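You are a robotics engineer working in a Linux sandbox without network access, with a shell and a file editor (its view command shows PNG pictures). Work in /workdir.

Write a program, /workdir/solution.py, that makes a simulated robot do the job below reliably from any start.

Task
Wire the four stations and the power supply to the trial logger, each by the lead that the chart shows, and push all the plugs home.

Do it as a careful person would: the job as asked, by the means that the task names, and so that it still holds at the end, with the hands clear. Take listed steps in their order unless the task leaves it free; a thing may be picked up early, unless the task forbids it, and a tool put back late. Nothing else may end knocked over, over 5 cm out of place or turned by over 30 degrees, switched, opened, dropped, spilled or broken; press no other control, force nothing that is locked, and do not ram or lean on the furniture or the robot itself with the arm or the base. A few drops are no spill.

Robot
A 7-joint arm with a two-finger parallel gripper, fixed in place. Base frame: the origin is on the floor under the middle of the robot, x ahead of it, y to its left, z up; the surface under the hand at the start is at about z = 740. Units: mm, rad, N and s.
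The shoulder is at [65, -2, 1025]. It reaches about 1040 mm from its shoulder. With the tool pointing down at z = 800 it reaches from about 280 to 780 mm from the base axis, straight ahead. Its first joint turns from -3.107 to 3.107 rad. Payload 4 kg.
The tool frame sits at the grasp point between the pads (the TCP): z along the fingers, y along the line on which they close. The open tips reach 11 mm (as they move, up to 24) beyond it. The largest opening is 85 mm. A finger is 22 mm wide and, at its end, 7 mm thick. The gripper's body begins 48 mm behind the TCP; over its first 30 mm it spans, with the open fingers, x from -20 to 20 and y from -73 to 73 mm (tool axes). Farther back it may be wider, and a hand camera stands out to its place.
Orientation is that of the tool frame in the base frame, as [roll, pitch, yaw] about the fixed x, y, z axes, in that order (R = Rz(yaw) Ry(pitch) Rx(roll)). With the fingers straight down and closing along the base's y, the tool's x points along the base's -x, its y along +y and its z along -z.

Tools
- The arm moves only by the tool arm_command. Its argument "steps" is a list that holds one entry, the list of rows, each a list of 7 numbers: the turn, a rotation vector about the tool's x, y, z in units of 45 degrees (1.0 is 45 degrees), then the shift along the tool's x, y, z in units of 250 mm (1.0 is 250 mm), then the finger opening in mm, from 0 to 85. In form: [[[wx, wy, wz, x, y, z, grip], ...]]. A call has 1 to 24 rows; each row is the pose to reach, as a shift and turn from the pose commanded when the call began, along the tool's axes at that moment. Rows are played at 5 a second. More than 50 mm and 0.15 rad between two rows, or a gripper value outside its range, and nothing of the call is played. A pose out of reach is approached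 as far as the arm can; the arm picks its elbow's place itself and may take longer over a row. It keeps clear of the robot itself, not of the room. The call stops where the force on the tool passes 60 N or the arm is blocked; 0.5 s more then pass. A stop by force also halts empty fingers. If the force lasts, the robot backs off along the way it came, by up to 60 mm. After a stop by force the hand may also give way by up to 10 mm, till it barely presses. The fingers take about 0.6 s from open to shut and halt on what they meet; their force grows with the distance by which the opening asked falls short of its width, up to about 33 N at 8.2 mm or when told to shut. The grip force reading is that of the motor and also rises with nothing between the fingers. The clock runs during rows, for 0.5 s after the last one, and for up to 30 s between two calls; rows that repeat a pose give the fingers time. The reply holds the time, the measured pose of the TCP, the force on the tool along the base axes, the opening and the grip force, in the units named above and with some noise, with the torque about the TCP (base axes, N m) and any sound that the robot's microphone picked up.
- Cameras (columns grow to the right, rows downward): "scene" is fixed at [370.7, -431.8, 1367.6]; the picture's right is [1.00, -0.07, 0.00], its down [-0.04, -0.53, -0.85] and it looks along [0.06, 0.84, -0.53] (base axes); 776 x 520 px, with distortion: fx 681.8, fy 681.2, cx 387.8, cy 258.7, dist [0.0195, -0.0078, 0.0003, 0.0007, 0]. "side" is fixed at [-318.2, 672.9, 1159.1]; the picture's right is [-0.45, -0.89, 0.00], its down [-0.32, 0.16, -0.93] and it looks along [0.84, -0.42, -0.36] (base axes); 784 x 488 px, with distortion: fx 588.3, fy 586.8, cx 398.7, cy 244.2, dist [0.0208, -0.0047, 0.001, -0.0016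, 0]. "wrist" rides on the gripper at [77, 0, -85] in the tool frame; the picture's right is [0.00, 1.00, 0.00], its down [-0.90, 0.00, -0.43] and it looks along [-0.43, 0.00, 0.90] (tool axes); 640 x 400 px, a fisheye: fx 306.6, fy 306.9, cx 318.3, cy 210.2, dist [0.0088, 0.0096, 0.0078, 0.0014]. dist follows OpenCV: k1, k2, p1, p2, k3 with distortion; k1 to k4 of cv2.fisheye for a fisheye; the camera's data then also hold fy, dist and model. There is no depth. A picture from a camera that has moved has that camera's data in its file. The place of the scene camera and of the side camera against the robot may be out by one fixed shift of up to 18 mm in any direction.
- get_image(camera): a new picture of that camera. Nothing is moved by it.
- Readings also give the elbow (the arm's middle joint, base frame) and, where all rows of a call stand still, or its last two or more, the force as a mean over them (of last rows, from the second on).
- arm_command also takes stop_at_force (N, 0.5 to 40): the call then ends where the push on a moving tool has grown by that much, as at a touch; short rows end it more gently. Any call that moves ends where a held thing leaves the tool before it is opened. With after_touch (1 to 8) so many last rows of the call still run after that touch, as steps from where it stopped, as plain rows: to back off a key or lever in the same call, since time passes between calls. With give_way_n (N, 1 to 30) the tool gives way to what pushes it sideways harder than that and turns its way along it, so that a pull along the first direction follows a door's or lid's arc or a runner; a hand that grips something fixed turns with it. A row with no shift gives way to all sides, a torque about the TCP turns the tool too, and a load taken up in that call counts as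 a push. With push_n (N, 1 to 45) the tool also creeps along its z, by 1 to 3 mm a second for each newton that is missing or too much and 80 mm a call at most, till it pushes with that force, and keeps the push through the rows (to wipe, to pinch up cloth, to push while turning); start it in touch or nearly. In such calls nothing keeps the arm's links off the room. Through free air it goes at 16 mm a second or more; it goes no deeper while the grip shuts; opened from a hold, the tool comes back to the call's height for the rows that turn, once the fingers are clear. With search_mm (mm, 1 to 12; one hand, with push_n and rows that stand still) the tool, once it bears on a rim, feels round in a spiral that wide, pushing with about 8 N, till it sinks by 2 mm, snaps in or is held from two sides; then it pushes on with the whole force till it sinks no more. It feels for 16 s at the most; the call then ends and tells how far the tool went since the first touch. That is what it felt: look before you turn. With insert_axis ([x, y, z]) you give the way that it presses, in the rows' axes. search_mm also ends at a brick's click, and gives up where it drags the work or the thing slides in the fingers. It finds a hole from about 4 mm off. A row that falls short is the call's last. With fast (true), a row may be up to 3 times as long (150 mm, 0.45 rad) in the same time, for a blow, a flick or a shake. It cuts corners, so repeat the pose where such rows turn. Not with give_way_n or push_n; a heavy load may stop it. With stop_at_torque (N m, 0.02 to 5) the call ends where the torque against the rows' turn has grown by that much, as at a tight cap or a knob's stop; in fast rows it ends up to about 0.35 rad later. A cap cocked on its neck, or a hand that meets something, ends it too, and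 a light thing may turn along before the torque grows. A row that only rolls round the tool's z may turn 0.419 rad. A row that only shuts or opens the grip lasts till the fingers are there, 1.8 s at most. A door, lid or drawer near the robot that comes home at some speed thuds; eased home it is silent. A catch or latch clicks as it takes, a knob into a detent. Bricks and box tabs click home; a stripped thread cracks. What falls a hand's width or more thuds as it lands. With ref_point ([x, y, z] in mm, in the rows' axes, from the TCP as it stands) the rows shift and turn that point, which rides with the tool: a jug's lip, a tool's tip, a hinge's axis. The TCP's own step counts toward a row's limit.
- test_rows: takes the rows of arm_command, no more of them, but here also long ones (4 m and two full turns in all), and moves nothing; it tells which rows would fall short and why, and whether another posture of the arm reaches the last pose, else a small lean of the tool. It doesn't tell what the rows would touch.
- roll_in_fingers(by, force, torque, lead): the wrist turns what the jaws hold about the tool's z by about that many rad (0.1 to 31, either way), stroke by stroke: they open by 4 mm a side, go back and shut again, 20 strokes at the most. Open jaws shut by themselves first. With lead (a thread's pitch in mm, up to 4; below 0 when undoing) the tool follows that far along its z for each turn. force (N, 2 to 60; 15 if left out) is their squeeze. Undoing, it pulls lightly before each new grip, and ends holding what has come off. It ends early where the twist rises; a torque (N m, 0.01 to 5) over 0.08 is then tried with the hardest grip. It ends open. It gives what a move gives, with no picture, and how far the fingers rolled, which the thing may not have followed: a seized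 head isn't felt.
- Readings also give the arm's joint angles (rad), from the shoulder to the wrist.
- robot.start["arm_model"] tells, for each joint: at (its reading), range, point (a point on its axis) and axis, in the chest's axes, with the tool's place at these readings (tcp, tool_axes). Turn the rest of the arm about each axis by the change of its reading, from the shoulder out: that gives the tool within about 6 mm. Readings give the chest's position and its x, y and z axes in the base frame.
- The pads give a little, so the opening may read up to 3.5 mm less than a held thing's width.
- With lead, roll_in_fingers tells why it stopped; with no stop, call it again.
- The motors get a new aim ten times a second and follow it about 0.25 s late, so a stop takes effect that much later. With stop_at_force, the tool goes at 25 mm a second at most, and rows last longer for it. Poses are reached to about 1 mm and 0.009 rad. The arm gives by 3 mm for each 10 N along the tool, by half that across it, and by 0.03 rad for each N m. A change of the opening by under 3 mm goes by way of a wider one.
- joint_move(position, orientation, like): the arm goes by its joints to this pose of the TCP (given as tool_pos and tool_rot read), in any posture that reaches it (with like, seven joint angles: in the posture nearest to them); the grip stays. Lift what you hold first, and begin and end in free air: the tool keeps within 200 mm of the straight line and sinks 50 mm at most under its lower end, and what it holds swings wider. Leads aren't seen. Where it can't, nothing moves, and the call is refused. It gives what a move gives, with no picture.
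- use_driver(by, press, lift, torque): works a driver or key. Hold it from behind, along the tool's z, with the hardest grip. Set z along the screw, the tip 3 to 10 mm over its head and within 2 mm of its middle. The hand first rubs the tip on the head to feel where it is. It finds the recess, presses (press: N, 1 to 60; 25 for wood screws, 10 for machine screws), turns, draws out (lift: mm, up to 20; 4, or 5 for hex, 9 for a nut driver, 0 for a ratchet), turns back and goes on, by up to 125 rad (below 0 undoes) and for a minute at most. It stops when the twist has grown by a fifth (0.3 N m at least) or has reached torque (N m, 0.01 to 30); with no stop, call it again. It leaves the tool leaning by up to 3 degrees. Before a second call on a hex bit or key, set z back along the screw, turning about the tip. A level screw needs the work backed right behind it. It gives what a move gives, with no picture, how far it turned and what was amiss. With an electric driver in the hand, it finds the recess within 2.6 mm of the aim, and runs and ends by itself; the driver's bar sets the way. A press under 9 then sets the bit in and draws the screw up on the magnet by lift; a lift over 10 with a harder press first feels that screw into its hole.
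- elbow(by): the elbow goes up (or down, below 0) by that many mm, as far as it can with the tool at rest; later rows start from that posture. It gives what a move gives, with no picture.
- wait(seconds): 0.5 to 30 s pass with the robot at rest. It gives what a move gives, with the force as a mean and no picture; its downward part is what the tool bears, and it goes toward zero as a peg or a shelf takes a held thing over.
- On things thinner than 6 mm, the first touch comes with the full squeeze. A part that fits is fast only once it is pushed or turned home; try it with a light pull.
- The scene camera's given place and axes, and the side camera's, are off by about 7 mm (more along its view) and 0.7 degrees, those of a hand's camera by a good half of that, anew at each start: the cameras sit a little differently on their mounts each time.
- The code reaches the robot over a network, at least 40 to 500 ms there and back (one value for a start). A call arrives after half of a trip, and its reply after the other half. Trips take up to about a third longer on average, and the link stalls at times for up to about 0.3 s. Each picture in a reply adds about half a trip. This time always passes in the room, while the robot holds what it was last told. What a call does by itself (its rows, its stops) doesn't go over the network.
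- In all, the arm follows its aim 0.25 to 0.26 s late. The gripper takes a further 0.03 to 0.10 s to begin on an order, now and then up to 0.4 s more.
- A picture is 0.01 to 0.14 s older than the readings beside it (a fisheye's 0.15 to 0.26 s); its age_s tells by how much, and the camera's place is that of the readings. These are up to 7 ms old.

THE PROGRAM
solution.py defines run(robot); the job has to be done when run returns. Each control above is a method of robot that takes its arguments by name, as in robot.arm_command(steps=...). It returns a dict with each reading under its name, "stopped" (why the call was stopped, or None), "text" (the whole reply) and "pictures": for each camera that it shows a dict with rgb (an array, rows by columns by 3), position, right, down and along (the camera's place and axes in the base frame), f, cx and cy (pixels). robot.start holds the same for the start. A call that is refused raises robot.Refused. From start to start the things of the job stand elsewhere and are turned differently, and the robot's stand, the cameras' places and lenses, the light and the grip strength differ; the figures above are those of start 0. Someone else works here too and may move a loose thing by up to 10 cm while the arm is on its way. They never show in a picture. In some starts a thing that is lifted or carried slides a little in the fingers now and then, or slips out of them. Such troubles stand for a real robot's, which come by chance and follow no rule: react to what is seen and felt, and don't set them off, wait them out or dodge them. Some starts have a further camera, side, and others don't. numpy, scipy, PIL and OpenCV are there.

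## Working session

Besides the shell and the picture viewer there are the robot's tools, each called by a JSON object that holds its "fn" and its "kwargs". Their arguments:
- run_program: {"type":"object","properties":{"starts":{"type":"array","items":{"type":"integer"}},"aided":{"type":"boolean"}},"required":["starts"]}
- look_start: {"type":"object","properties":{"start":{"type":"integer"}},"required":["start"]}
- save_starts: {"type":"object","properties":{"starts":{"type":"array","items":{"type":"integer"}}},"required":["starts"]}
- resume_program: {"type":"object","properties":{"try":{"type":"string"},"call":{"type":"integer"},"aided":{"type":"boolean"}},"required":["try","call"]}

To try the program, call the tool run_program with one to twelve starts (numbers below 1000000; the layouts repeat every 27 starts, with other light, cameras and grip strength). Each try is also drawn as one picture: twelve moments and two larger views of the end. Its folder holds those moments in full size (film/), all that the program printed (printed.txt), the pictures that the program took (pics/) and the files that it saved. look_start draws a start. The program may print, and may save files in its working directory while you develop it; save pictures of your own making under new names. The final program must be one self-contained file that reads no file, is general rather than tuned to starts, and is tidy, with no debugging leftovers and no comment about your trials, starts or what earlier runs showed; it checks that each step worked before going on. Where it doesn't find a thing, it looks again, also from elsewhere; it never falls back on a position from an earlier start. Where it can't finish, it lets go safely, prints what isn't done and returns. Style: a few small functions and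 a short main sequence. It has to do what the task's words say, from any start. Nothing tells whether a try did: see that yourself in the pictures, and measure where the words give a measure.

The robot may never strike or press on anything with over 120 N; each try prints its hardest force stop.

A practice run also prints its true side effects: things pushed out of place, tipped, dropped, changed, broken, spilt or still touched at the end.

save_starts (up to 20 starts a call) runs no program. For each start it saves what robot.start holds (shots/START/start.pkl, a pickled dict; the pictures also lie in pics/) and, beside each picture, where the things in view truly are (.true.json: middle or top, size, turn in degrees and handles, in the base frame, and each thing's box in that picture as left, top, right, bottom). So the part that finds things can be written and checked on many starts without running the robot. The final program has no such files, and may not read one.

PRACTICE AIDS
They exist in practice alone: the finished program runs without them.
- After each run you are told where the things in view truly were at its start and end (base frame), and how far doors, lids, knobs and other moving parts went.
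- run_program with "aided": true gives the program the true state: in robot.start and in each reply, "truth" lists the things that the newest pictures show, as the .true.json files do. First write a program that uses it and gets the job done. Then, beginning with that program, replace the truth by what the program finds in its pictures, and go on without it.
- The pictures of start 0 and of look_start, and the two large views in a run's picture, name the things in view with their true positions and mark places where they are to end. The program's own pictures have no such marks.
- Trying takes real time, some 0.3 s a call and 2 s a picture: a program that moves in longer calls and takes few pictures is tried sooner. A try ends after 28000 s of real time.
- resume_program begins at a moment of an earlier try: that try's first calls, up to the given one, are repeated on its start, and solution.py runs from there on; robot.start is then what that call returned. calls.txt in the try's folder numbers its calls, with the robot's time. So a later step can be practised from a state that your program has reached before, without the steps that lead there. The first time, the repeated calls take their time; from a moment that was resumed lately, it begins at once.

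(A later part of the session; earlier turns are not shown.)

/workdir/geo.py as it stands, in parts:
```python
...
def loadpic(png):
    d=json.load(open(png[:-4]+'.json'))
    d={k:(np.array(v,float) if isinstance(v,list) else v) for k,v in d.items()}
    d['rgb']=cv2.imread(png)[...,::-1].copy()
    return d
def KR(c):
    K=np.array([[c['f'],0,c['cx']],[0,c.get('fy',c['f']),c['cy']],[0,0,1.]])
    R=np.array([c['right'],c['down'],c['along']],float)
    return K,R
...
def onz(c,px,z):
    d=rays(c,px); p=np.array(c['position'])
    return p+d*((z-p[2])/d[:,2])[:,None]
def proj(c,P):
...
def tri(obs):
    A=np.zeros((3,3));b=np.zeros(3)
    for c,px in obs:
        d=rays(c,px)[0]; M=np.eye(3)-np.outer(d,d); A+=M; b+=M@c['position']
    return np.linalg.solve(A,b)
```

View /workdir/view/a.png

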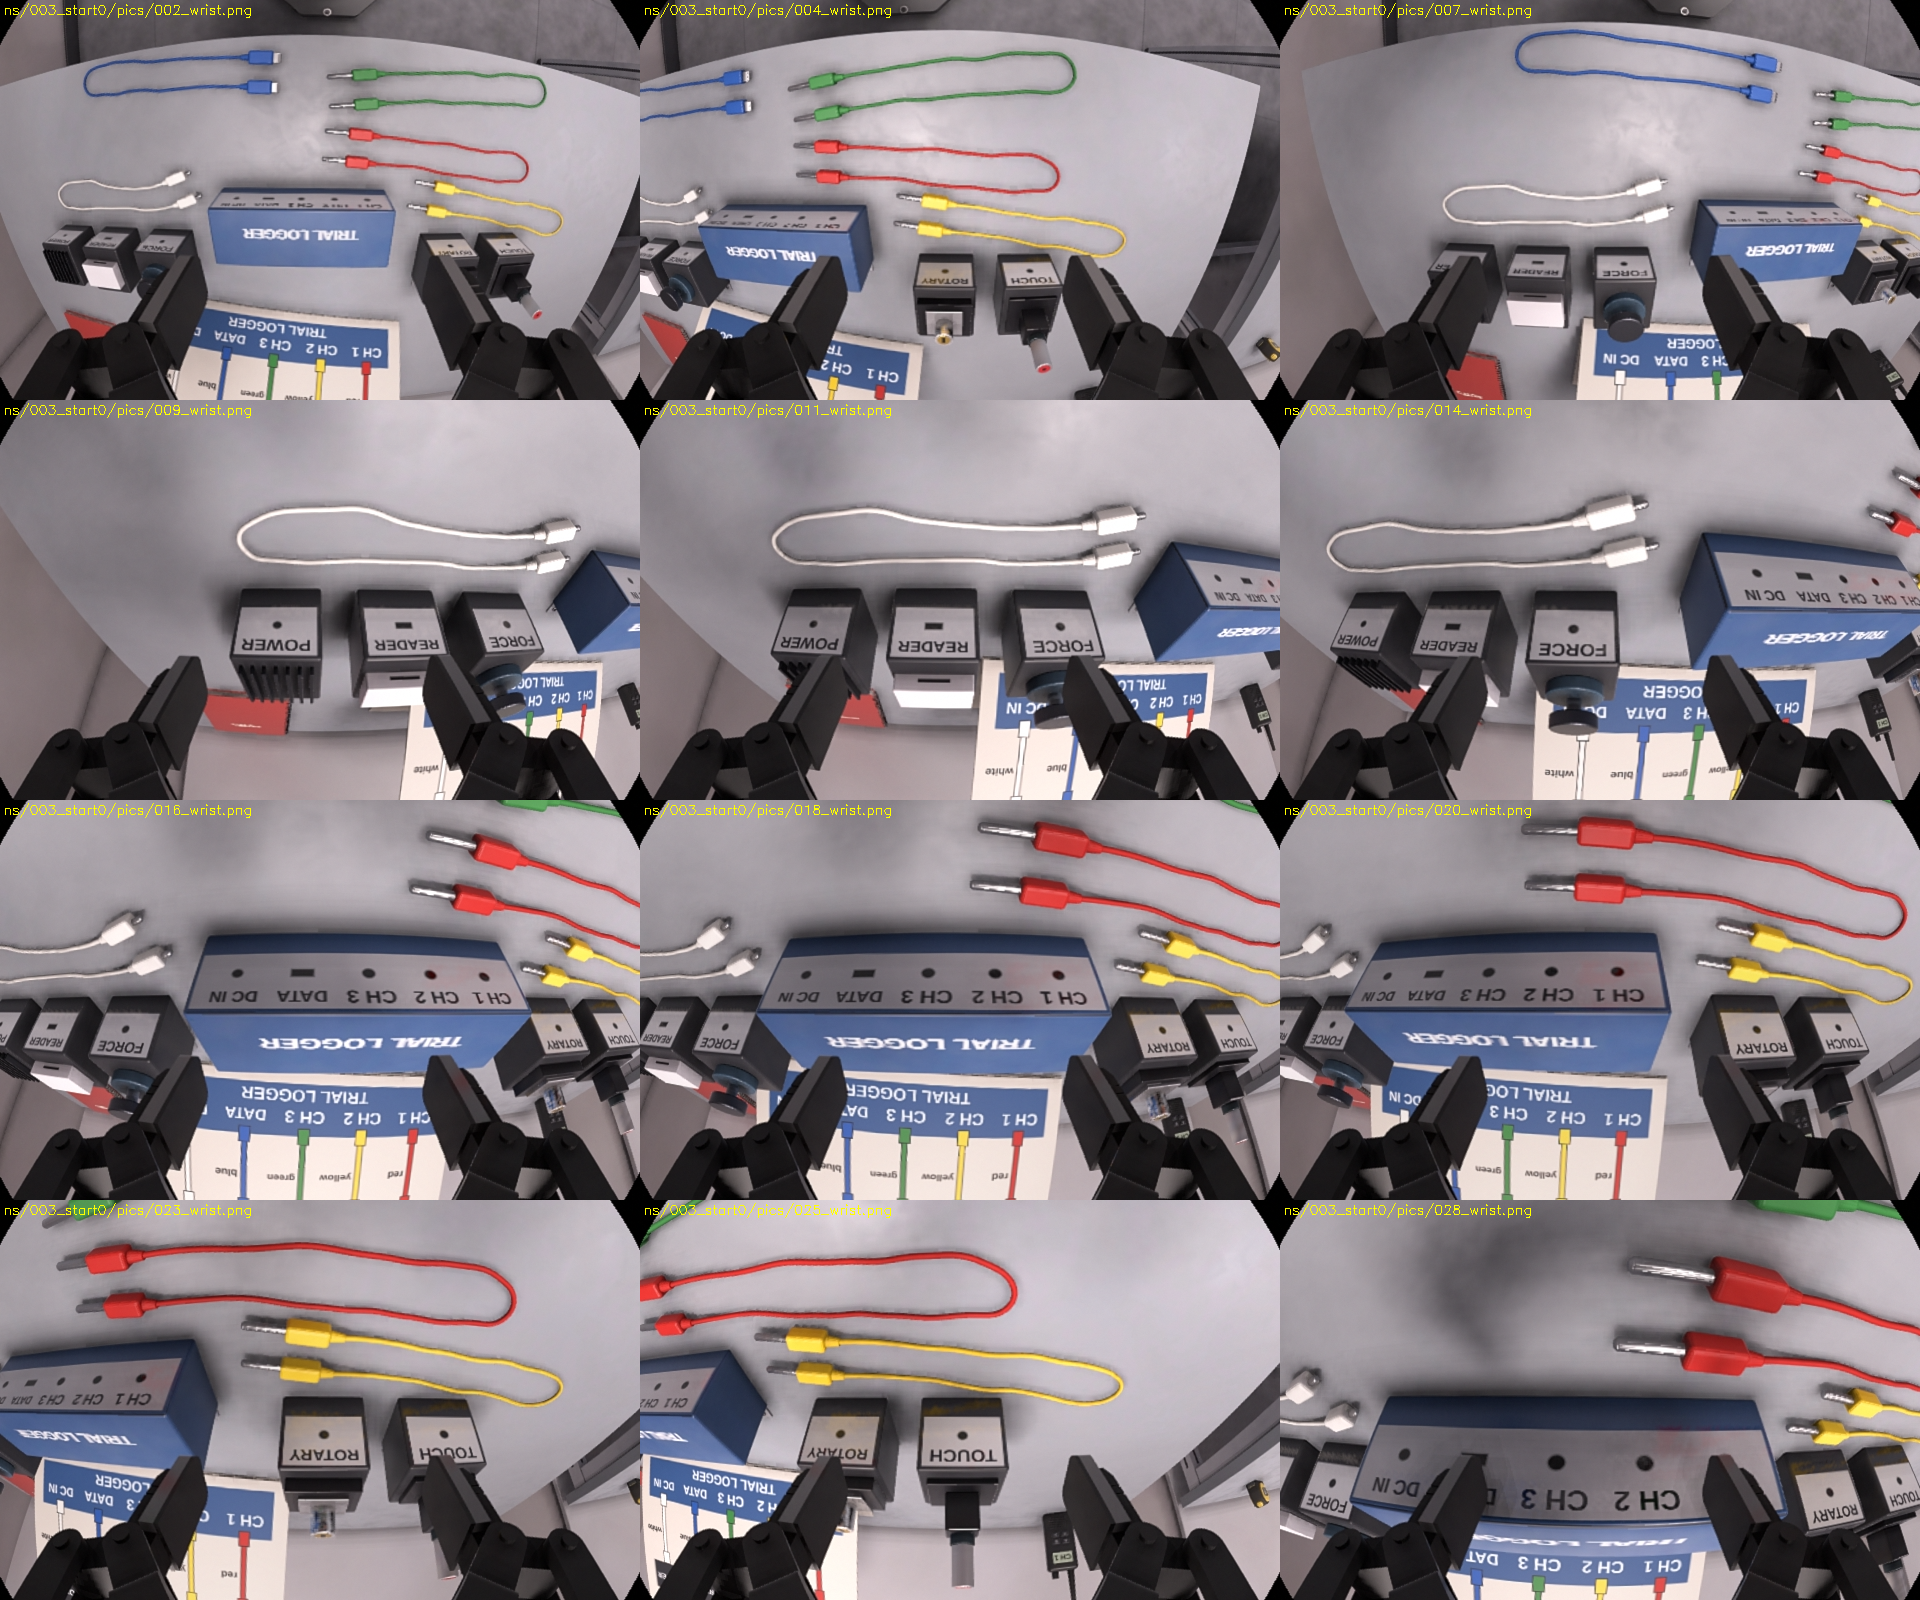

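View /workdir/view/b.png

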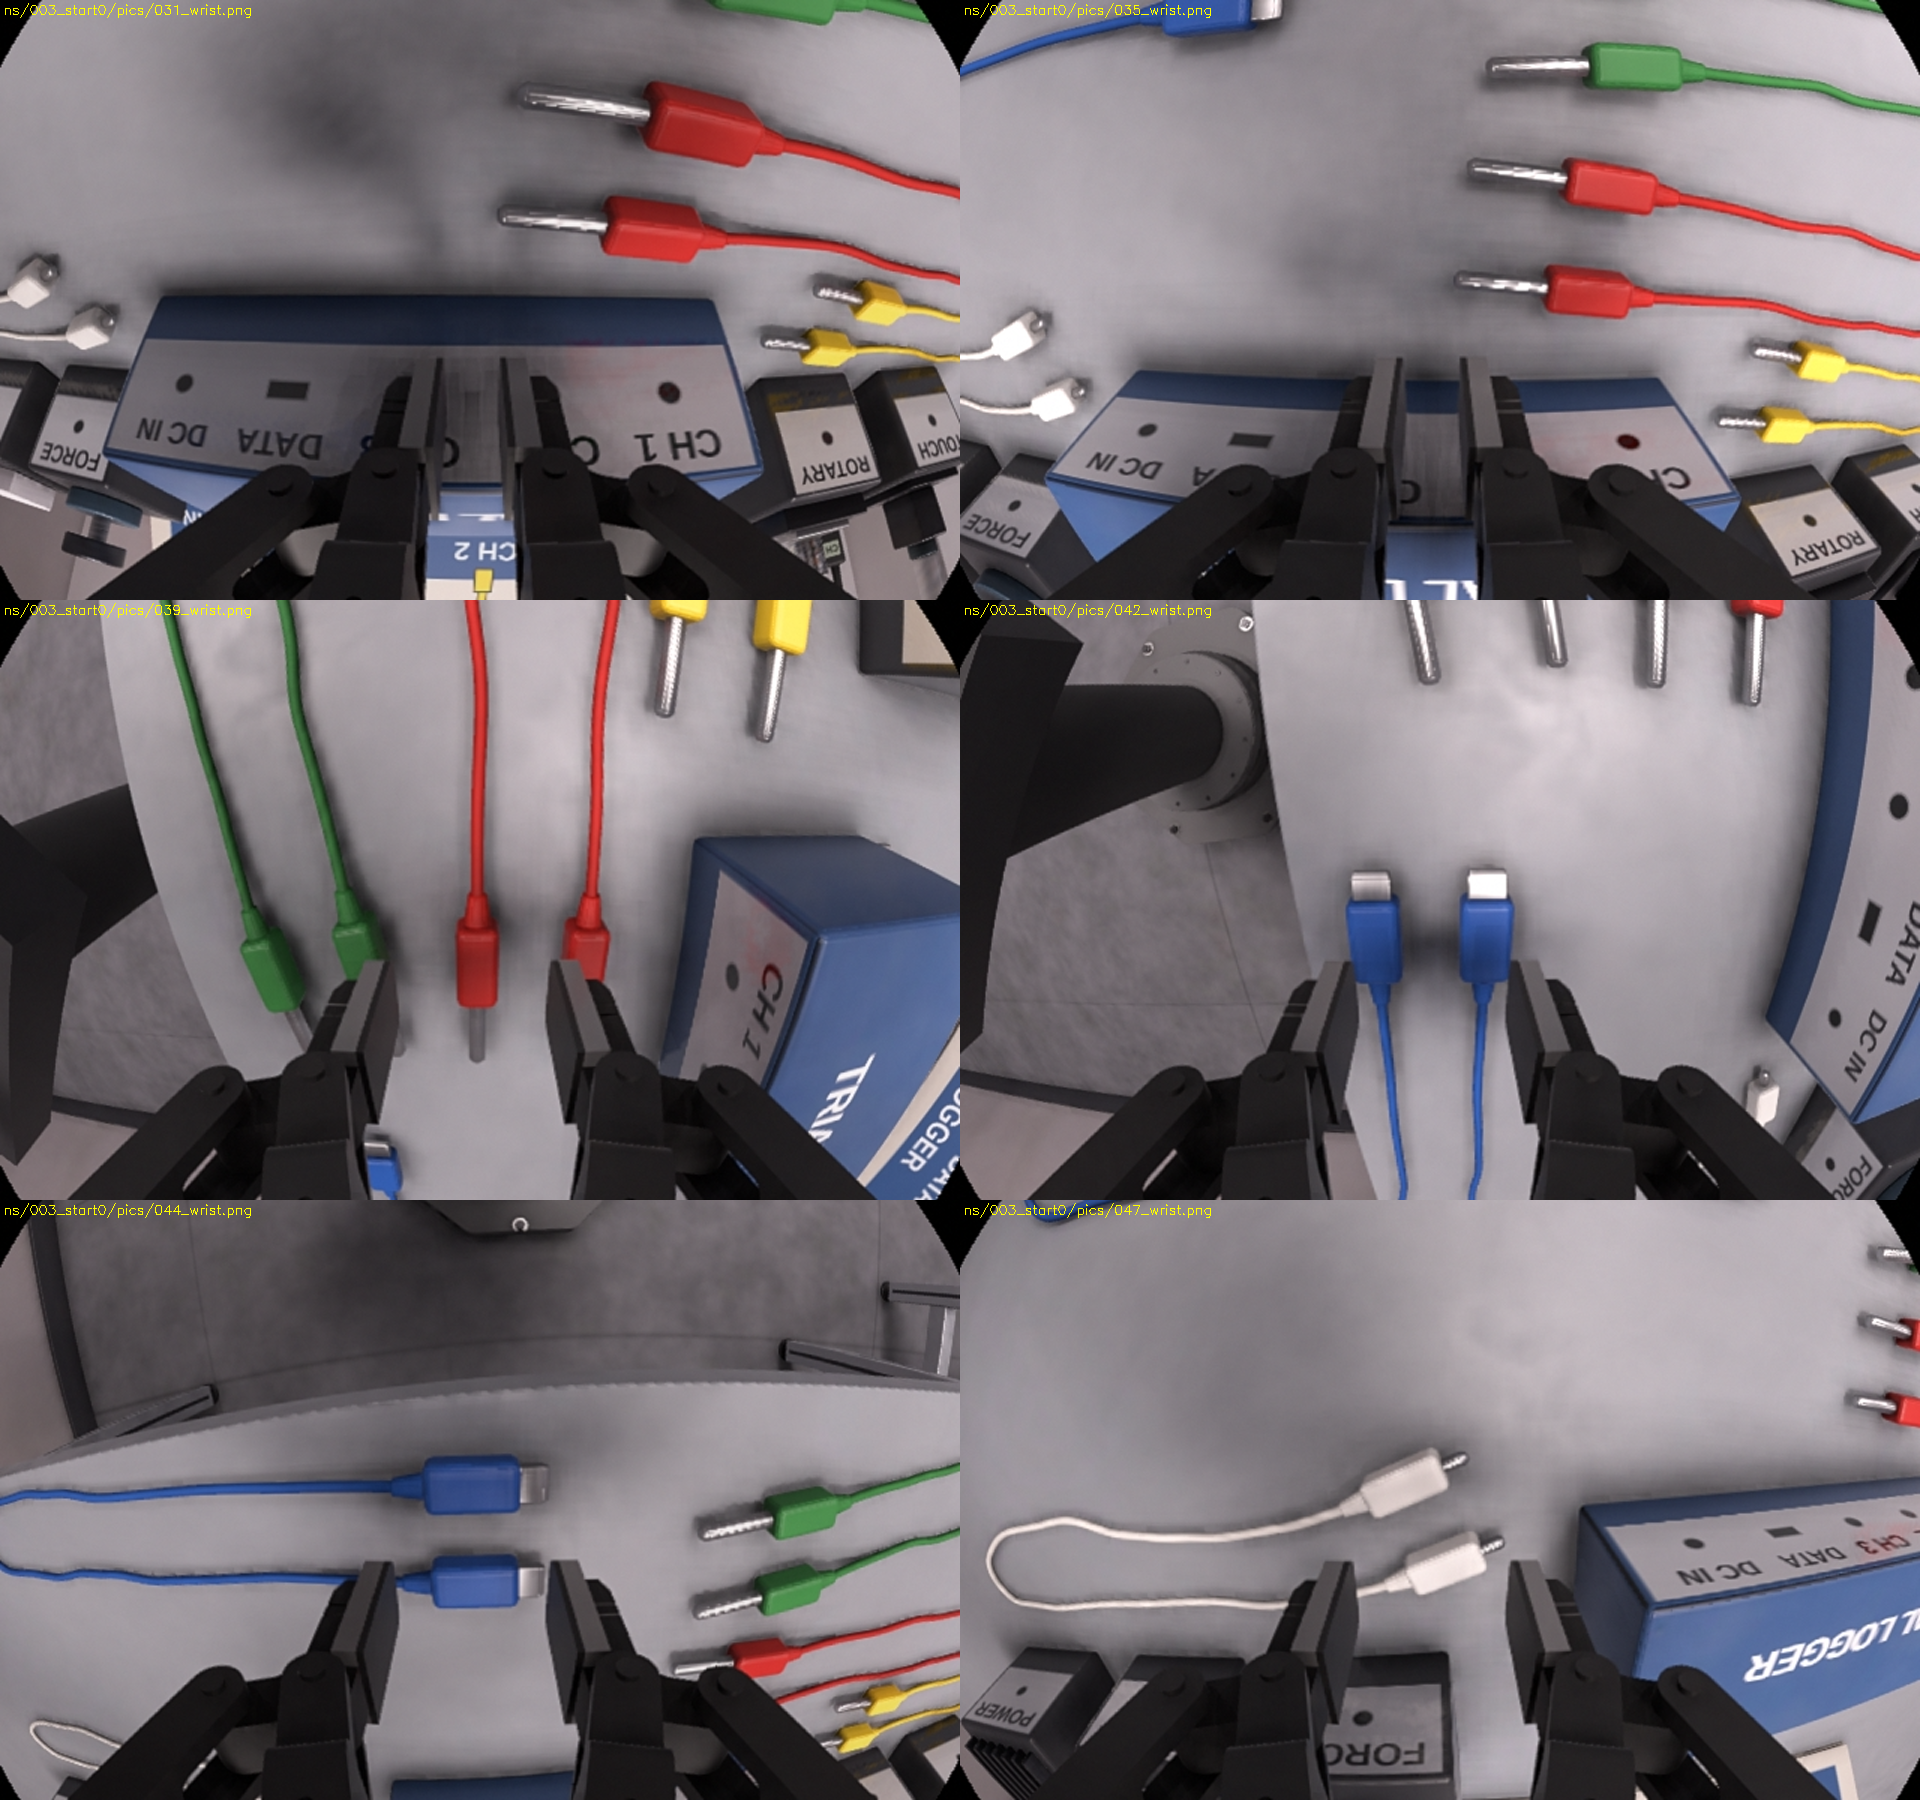

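```bash
cd /workdir; cat > ba0.py <<'E'
from geo import *
from scipy.optimize import least_squares
from scipy.spatial.transform import Rotation as Rot
np.set_printoptions(precision=2,suppress=True,linewidth=150)
R='runs/003_start0/pics/'
ids=['002','004','007','009','011','014','016','018','020','023','025','028','031','035','039','042','047']
C={i:loadpic(R+i+'_wrist.png') for i in ids}
seed={'dc':[('016',(237,173)),('020',(107,176)),('031',(123,255))],'usb':[('016',(302,172)),('020',(153,174)),('031',(192,260))],
'c3':[('016',(368,172)),('020',(208,172)),('028',(276,262))],'c2':[('016',(430,174)),('020',(271,171)),('028',(364,263))],'c1':[('016',(484,176)),('020',(337,171)),('031',(446,261))],
'pow':[('009',(277,224)),('011',(178,225))],'read':[('009',(403,225)),('011',(293,226))],'force':[('011',(421,226)),('014',(293,229))],
'rot':[('023',(323,234)),('025',(200,233))],'touch':[('023',(444,233)),('025',(322,234))]}
P={k:tri([(C[i],px) for i,px in v]) for k,v in seed.items()}
for k in P: print(k,P[k])
n=np.array([.69,.72,0]);n/=np.linalg.norm(n);u=np.array([n[1],-n[0],0]);Z=np.array([0,0,1.])
def ortho(c,o,a,b,w,h,s):
    X,Y=np.meshgrid(np.arange(-w,w+s/2,s),np.arange(-h,h+s/2,s))
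    px=proj(c,o+X[...,None]*a+Y[...,None]*b).astype(np.float32)
    return cv2.remap(c['rgb'],px[...,0],px[...,1],cv2.INTER_CUBIC)
obs=[];tiles=[]
for k in P:
    row=[]
    for i in ids:
        im=ortho(C[i],P[k],u,-Z,12,12,.25); g=im.mean(2)
        bg=np.median(g); lo=cv2.GaussianBlur(g,(0,0),3)[36:61,36:61].min()
        m=(g<(bg+lo)/2).astype(np.uint8); nn,l,st,ce=cv2.connectedComponentsWithStats(m)
        j=l[48,48]; ok=False
        d=P[k]-C[i]['position']; d/=np.linalg.norm(d)
        if j and lo<.6*bg and st[j,0]>3 and st[j,1]>3 and st[j,0]+st[j,2]<94 and st[j,1]+st[j,3]<94 and d@n>.4:
            q=P[k]+(ce[j,0]-48)*.25*u-(ce[j,1]-48)*.25*Z; obs.append((k,i,proj(C[i],q))); ok=True
            cv2.circle(im,(int(ce[j,0]),int(ce[j,1])),1,(0,255,0),-1); cv2.putText(im,f'{st[j,2]/4}x{st[j,3]/4}',(0,10),0,.35,(255,255,0))
        row.append(im)
    tiles.append(np.hstack(row))
cv2.imwrite('view/a.png',np.vstack(tiles)[...,::-1])
def corr(c,x):
    K,Rm=KR(c); d=dict(c); d['position']=c['position']+x[:3]@Rm; R2=Rot.from_rotvec(x[3:6]).as_matrix().T@Rm
    d['right'],d['down'],d['along']=R2; return d
ks=list(P)
def res(x):
    cc={i:corr(C[i],x) for i in ids}
    return np.concatenate([proj(cc[i],x[6+3*ks.index(k):9+3*ks.index(k)])-px for k,i,px in obs]+[x[:3]/30,x[3:6]/.05])
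x0=np.r_[np.zeros(6),np.concatenate([P[k] for k in ks])]
s=least_squares(res,x0,loss='soft_l1',f_scale=.3)
print(s.x[:3],np.degrees(s.x[3:6])); r=res(s.x)[:-6].reshape(-1,2)
for i in ids: print(i,[ (o[0],np.round(e,2).tolist()) for o,e in zip(obs,r) if o[1]==i])
Q=s.x[6:].reshape(-1,3); u=Q[0]-Q[4];u[2]=0;u/=np.linalg.norm(u);n=np.array([-u[1],u[0],0]); print(np.degrees(np.arctan2(n[1],n[0])))
for k,q in zip(ks,Q): print(k,q,np.array([(q-Q[2])@u,(q-Q[2])@n]))
pickle.dump((s.x,ks),open('ba0.pkl','wb'))
E
python3 ba0.py
```

```text
dc [496.09 311.76 782.27]
usb [467.6  339.78 782.35]
c3 [439.78 368.22 781.19]
c2 [411.46 396.74 781.04]
c1 [382.79 424.25 781.68]
pow [779.34 139.08 774.76]
read [700.83 203.6  780.76]
force [628.16 273.95 781.99]
rot [342.82 559.95 781.78]
touch [270.83 629.11 782.15]
[-45.26  17.64  -1.58] [0.45 0.01 0.18]
002 []
004 []
007 []
009 [('pow', [-0.0, 0.0]), ('read', [0.19, 0.34]), ('force', [0.99, 0.3])]
011 [('dc', [0.86, 0.04]), ('usb', [0.94, 0.06]), ('c3', [0.73, -0.09]), ('read', [-0.11, 0.14]), ('force', [0.02, -0.0])]
014 [('dc', [-0.25, -0.25]), ('usb', [-0.26, -0.14]), ('c3', [-0.65, -0.39]), ('c2', [-0.48, -0.2]), ('c1', [-0.39, -0.05]), ('read', [-0.15, -0.34]), ('force', [-0.73, -0.33])]
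016 [('dc', [-0.51, -0.36]), ('usb', [-0.59, -0.21]), ('c3', [-0.56, -0.4]), ('c2', [-0.6, -0.29]), ('c1', [-0.42, 0.03]), ('read', [-0.08, -0.43]), ('force', [-0.84, -0.34]), ('rot', [-1.0, -0.0]), ('touch', [-0.97, 0.07])]
018 [('dc', [0.42, 0.1]), ('usb', [0.48, 0.14]), ('c3', [0.71, -0.04]), ('c2', [0.77, -0.06]), ('c1', [0.86, 0.26]), ('read', [0.62, 0.08]), ('force', [0.07, 0.06]), ('rot', [0.04, 0.1]), ('touch', [-0.02, 0.08])]
020 [('dc', [-0.12, 0.64]), ('usb', [-0.43, 0.82]), ('c3', [-0.19, 0.61]), ('c2', [-0.27, 0.64]), ('c1', [-0.37, 0.87]), ('force', [-0.07, 0.38]), ('rot', [-0.65, 0.65]), ('touch', [-0.48, 0.64])]
023 [('usb', [-0.21, 0.09]), ('c3', [0.13, -0.14]), ('c2', [-0.04, -0.1]), ('c1', [-0.13, -0.08]), ('rot', [-0.2, -0.15]), ('touch', [-0.17, -0.17])]
025 [('c2', [-0.0, -0.39]), ('c1', [-0.06, -0.3]), ('rot', [0.3, -0.57]), ('touch', [0.19, -0.69])]
028 [('dc', [-0.15, 1.01]), ('c3', [0.1, 0.84]), ('c2', [0.37, 1.01]), ('force', [0.2, 0.39]), ('rot', [0.36, 0.55]), ('touch', [0.59, 0.52])]
031 [('dc', [1.01, -0.46]), ('usb', [0.89, -0.23]), ('c1', [1.55, -0.22]), ('force', [0.74, -0.55]), ('rot', [0.61, -0.19]), ('touch', [0.65, -0.12])]
035 []
039 []
042 []
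047 []
45.07628337339533
dc [534.36 286.07 796.03] [79.9  -0.12]
usb [506.07 314.2  796.18] [40.   -0.17]
c3 [477.86 342.57 795.86] [0. 0.]
c2 [449.48 370.75 796.01] [-40.    -0.09]
c1 [421.19 398.93 796.22] [-79.93  -0.12]
pow [811.73 108.76 792.57] [401.51  70.22]
read [738.86 178.19 794.55] [300.88  67.92]
force [667.27 248.4  795.17] [200.61  67.07]
rot [380.61 534.33 795.36] [-204.28   67.1 ]
touch [309.99 604.78 795.42] [-304.03   67.11]
```

View /workdir/view/a.png

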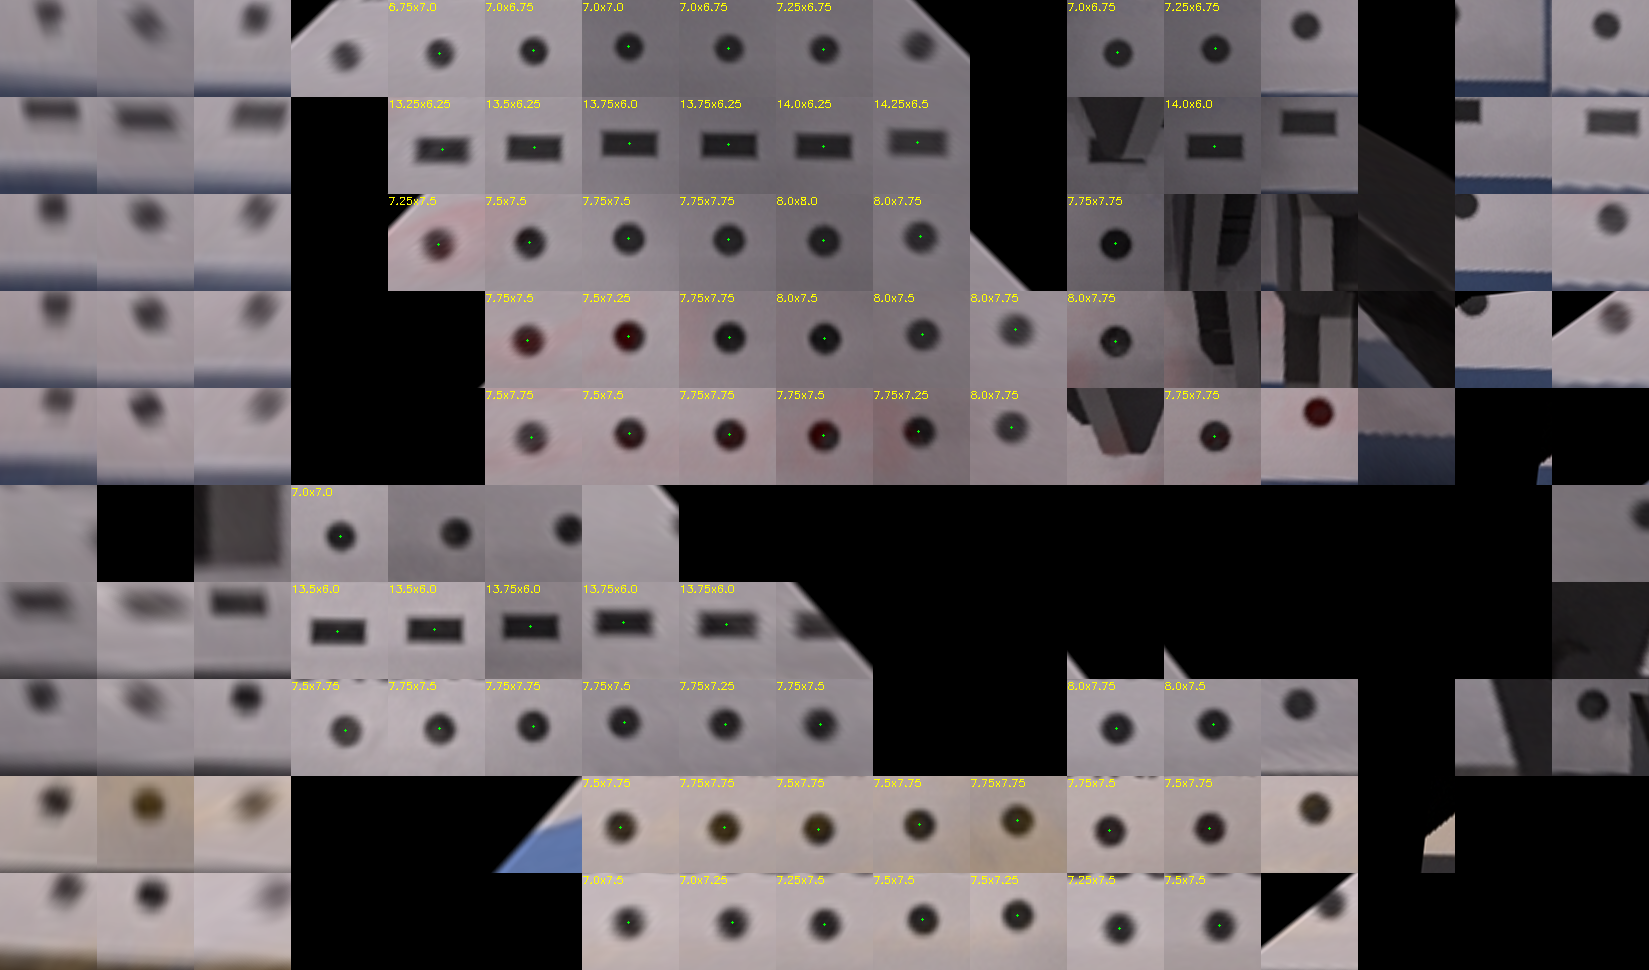

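```bash
cd /workdir; cat > o1.py <<'E'
from geo import *
R='runs/003_start0/pics/'
Z=np.array([0,0,1.]); a=np.radians(45.0); n=np.array([np.cos(a),np.sin(a),0]);u=np.array([n[1],-n[0],0])
def ortho(c,o,a,b,w,h,s,grid=10):
    X,Y=np.meshgrid(np.arange(-w,w+s/2,s),np.arange(-h,h+s/2,s))
    px=proj(c,o+X[...,None]*a+Y[...,None]*b).astype(np.float32)
    im=cv2.remap(c['rgb'],px[...,0],px[...,1],cv2.INTER_CUBIC)
    for x in np.arange(-(w//grid)*grid,w+1,grid):
        for y in np.arange(-(h//grid)*grid,h+1,grid):
            cv2.circle(im,(int(round((x+w)/s)),int(round((y+h)/s))),1 if (x%50 or y%50) else 3,(255,0,255),-1)
    return im
if __name__=='__main__':
    c3=np.array([439.8,368.2,781.5])
    A=ortho(loadpic(R+'018_wrist.png'),c3,u,-Z,150,60,.25)
    B=ortho(loadpic(R+'014_wrist.png'),c3+200*u+67*n,u,-Z,150,60,.25)
    D=np.hstack([ortho(loadpic(R+'035_wrist.png'),np.array([349,365,747.]),u,-n,50,30,.125)[:480,:400*2][:, ::1][::2,::2],ortho(loadpic(R+'044_wrist.png'),np.array([362,221,746.]),u,-n,50,30,.25)[:240,:400],ortho(loadpic(R+'047_wrist.png'),np.array([558,240,747.]),u,-n,50,30,.25)[:240,:401]])
    cv2.imwrite('view/a.png',np.vstack([A,B,D])[...,::-1])
    cv2.imwrite('view/b.png',ortho(loadpic(R+'002_wrist.png'),c3*[1,1,0]+[0,0,810],u,-n,500,300,.7,50)[...,::-1])
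E
python3 o1.py
```

```text
(no output)
```

View /workdir/view/a.png

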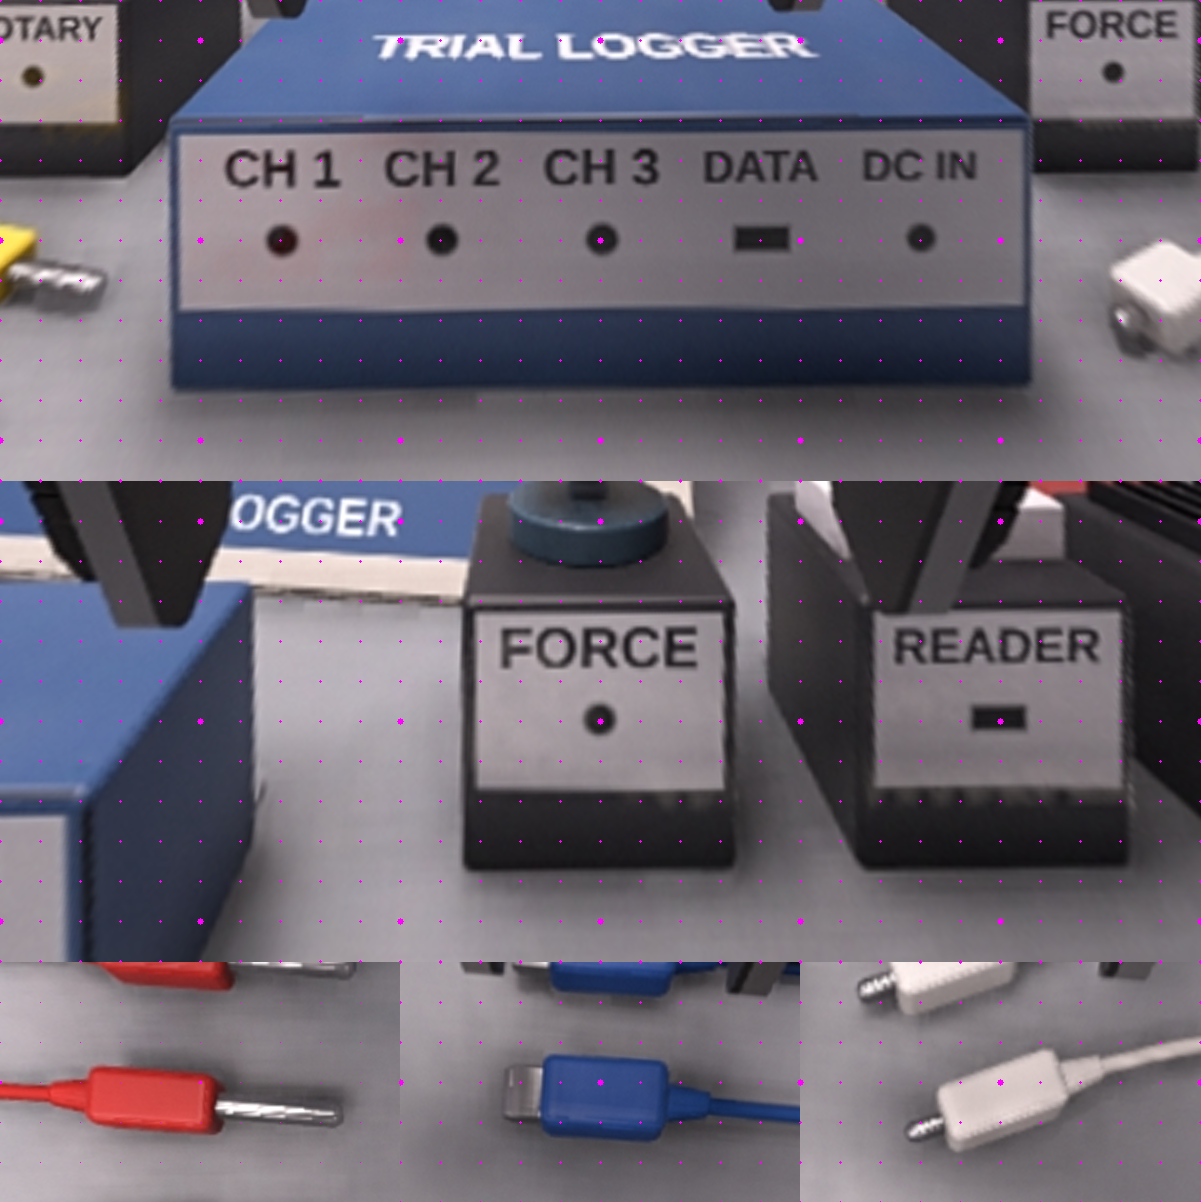

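View /workdir/view/b.png

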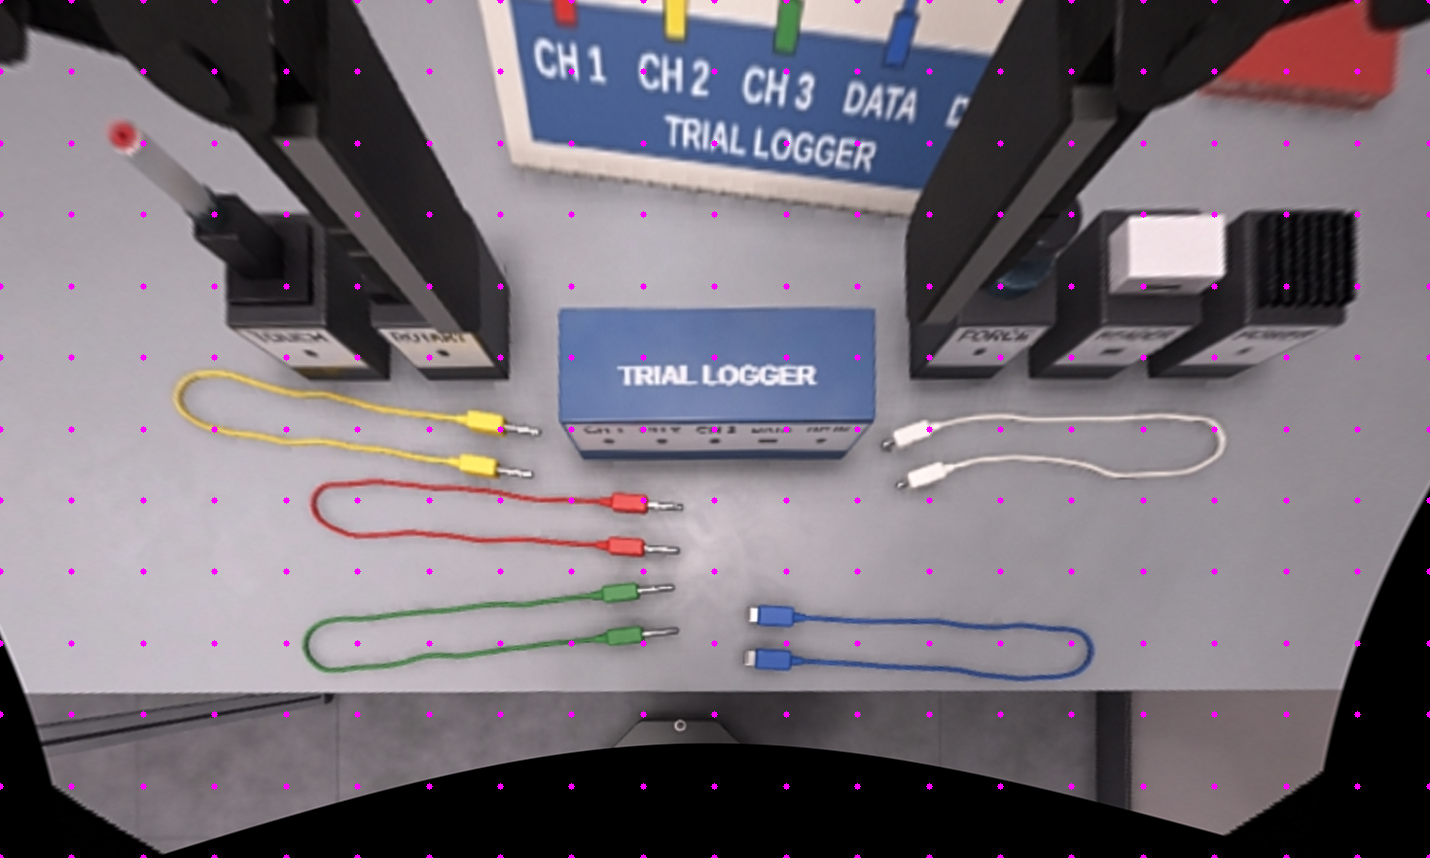

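```bash
cd /workdir; cat > lg.py <<'E'
from geo import *
def top(c,z,s=3.):
    X,Y=np.meshgrid(np.arange(100,900,s),np.arange(-200,800,s))
    px=proj(c,np.dstack([X,Y,np.full_like(X,z)])).astype(np.float32)
    return cv2.remap(c['rgb'],px[...,0],px[...,1],cv2.INTER_LINEAR),X,Y
def find(c):
    im,X,Y=top(c,807); f=im.astype(np.float32)+4
    b=np.log(f[...,2]/f[...,0]); b-=np.median(b[im.max(2)>0]); m=(b>.35).astype(np.float32)
    best=(-9,)
    g=np.arange(-48,49)*3.; gx,gy=np.meshgrid(g,g)
    for a in np.radians(np.arange(-90,90,2.)):
        n=abs(gx*np.cos(a)+gy*np.sin(a)); u=abs(gx*np.sin(a)-gy*np.cos(a))
        i=(n<39)&(u<107); r=(n<55)&(u<125)&~i
        sc=cv2.filter2D(m,-1,(i/i.sum()-r/r.sum()).astype(np.float32))
        k=np.unravel_index(sc.argmax(),sc.shape)
        if sc[k]>best[0]: best=(sc[k],X[k],Y[k],np.degrees(a))
    return np.array(best)
if __name__=='__main__':
  np.set_printoptions(precision=2,suppress=True,linewidth=170)
  out={}
  for i in range(27):
    r=[find(loadpic(f'shots/{i}/pics/000_{c}.png')) for c in ('scene','side','wrist')]
    s,x,y,a=max(r,key=lambda q:q[0]); a=np.radians(a); n=np.array([np.cos(a),np.sin(a)]);u=np.array([n[1],-n[0]])
    o=np.array([x,y])-39*n; out[i]=(o,a)
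    p=o+400*u+67*n; t=o-304*u+67*n
    print(i,*r,'pow',p.round(),round(np.hypot(p[0]-60,p[1])),'touch',t.round(),round(np.hypot(t[0]-60,t[1])))
  pickle.dump(out,open('lg.pkl','wb'))
E
python3 lg.py
```

```text
0 [  0.65 475.   454.    44.  ] [  0.62 412.   469.    78.  ] [  0.75 475.   400.    44.  ] pow [773. 132.] 725 touch [284. 638.] 676
1 [  0.72 460.   400.    46.  ] [  0.7 484.  397.   46. ] [  0.81 472.   394.    44.  ] pow [770. 126.] 721 touch [281. 632.] 670
2 [  0.71 589.   277.    46.  ] [  0.57 487.   364.   -90.  ] [  0.8 574.  292.   44. ] pow [872.  24.] 812 touch [383. 530.] 621
3 [  0.69 547.   355.    44.  ] [  0.63 574.   319.    46.  ] [  0.71 541.   331.    44.  ] pow [839.  63.] 782 touch [350. 569.] 639
4 [  0.66 469.   367.    46.  ] [  0.53 430.   124.    48.  ] [  0.81 475.   334.    44.  ] pow [773.  66.] 716 touch [284. 572.] 614
5 [  0.66 571.   397.    44.  ] [  0.59 478.   442.    86.  ] [  0.77 583.   379.    44.  ] pow [881. 111.] 828 touch [392. 617.] 701
6 [  0.74 568.   283.    46.  ] [  0.65 628.   274.    46.  ] [  0.75 583.   307.    46.  ] pow [890.  49.] 832 touch [384. 538.] 628
7 [  0.64 589.   313.    44.  ] [  0.67 643.   238.    46.  ] [  0.68 619.   253.    46.  ] pow [926.  -5.] 866 touch [420. 484.] 603
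8 [  0.66 517.   295.    44.  ] [  0.66 526.   301.    46.  ] [  0.79 514.   301.    46.  ] pow [821.  43.] 762 touch [315. 532.] 590
9 [  0.68 562.   325.    44.  ] [  0.58 652.   595.   -66.  ] [  0.82 577.   295.    44.  ] pow [875.  27.] 815 touch [386. 533.] 625
10 [  0.66 559.   403.    44.  ] [  0.66 610.   349.    46.  ] [  0.74 577.   373.    44.  ] pow [875. 105.] 822 touch [386. 611.] 693
11 [  0.6 514.  340.   46. ] [  0.61 556.   283.    46.  ] [  0.74 505.   289.    46.  ] pow [812.  31.] 753 touch [306. 520.] 575
12 [  0.66 502.   376.    44.  ] [  0.6 547.  355.   46. ] [  0.8 505.  370.   46. ] pow [812. 112.] 761 touch [306. 601.] 650
13 [  0.77 562.   403.    44.  ] [  0.75 484.   451.    46.  ] [  0.63 532.   421.    44.  ] pow [860. 135.] 811 touch [371. 641.] 713
14 [  0.65 559.   340.    46.  ] [  0.58 532.   400.    44.  ] [  0.82 538.   334.    46.  ] pow [845.  76.] 789 touch [339. 565.] 630
15 [  0.58 514.   304.    46.  ] [  0.65 592.   184.    14.  ] [  0.71 514.   307.    44.  ] pow [812.  39.] 753 touch [323. 545.] 605
16 [  0.57 466.   397.    44.  ] [  0.61 511.   310.    44.  ] [  0.84 469.   328.    44.  ] pow [767.  60.] 710 touch [278. 566.] 607
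17 [  0.59 556.   367.    44.  ] [  0.68 574.   328.    44.  ] [  0.83 574.   289.    46.  ] pow [881.  31.] 822 touch [375. 520.] 608
18 [  0.53 574.   235.     0.  ] [  0.55 442.   715.   -76.  ] [  0.75 511.   364.    46.  ] pow [818. 106.] 766 touch [312. 595.] 646
19 [  0.55 475.   463.   -90.  ] [  0.7 616.  343.   34. ] [  0.84 544.   400.    44.  ] pow [842. 132.] 793 touch [353. 638.] 702
20 [  0.7 568.  403.   46. ] [  0.65 541.   430.    44.  ] [  0.63 550.   400.    44.  ] pow [875. 145.] 828 touch [369. 634.] 705
21 [  0.69 541.   355.    44.  ] [  0.6 610.  616.  -72. ] [  0.73 547.   325.    46.  ] pow [854.  67.] 797 touch [348. 556.] 626
22 [  0.69 547.   409.    46.  ] [  0.6 583.  394.   46. ] [  0.83 541.   400.    44.  ] pow [839. 132.] 790 touch [350. 638.] 701
23 [  0.63 526.   325.    46.  ] [  0.59 541.   241.     0.  ] [  0.8 475.  334.   44. ] pow [773.  66.] 716 touch [284. 572.] 614
24 [  0.63 517.   382.    44.  ] [  0.69 556.   328.    46.  ] [  0.81 547.   334.    44.  ] pow [845.  66.] 788 touch [356. 572.] 644
25 [  0.51 547.   355.    46.  ] [  0.56 577.   238.    10.  ] [  0.73 517.   358.    46.  ] pow [824. 100.] 771 touch [318. 589.] 643
26 [  0.68 565.   406.    46.  ] [  0.61 502.   433.   -90.  ] [  0.7 589.  364.   46. ] pow [896. 106.] 843 touch [390. 595.] 681
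```

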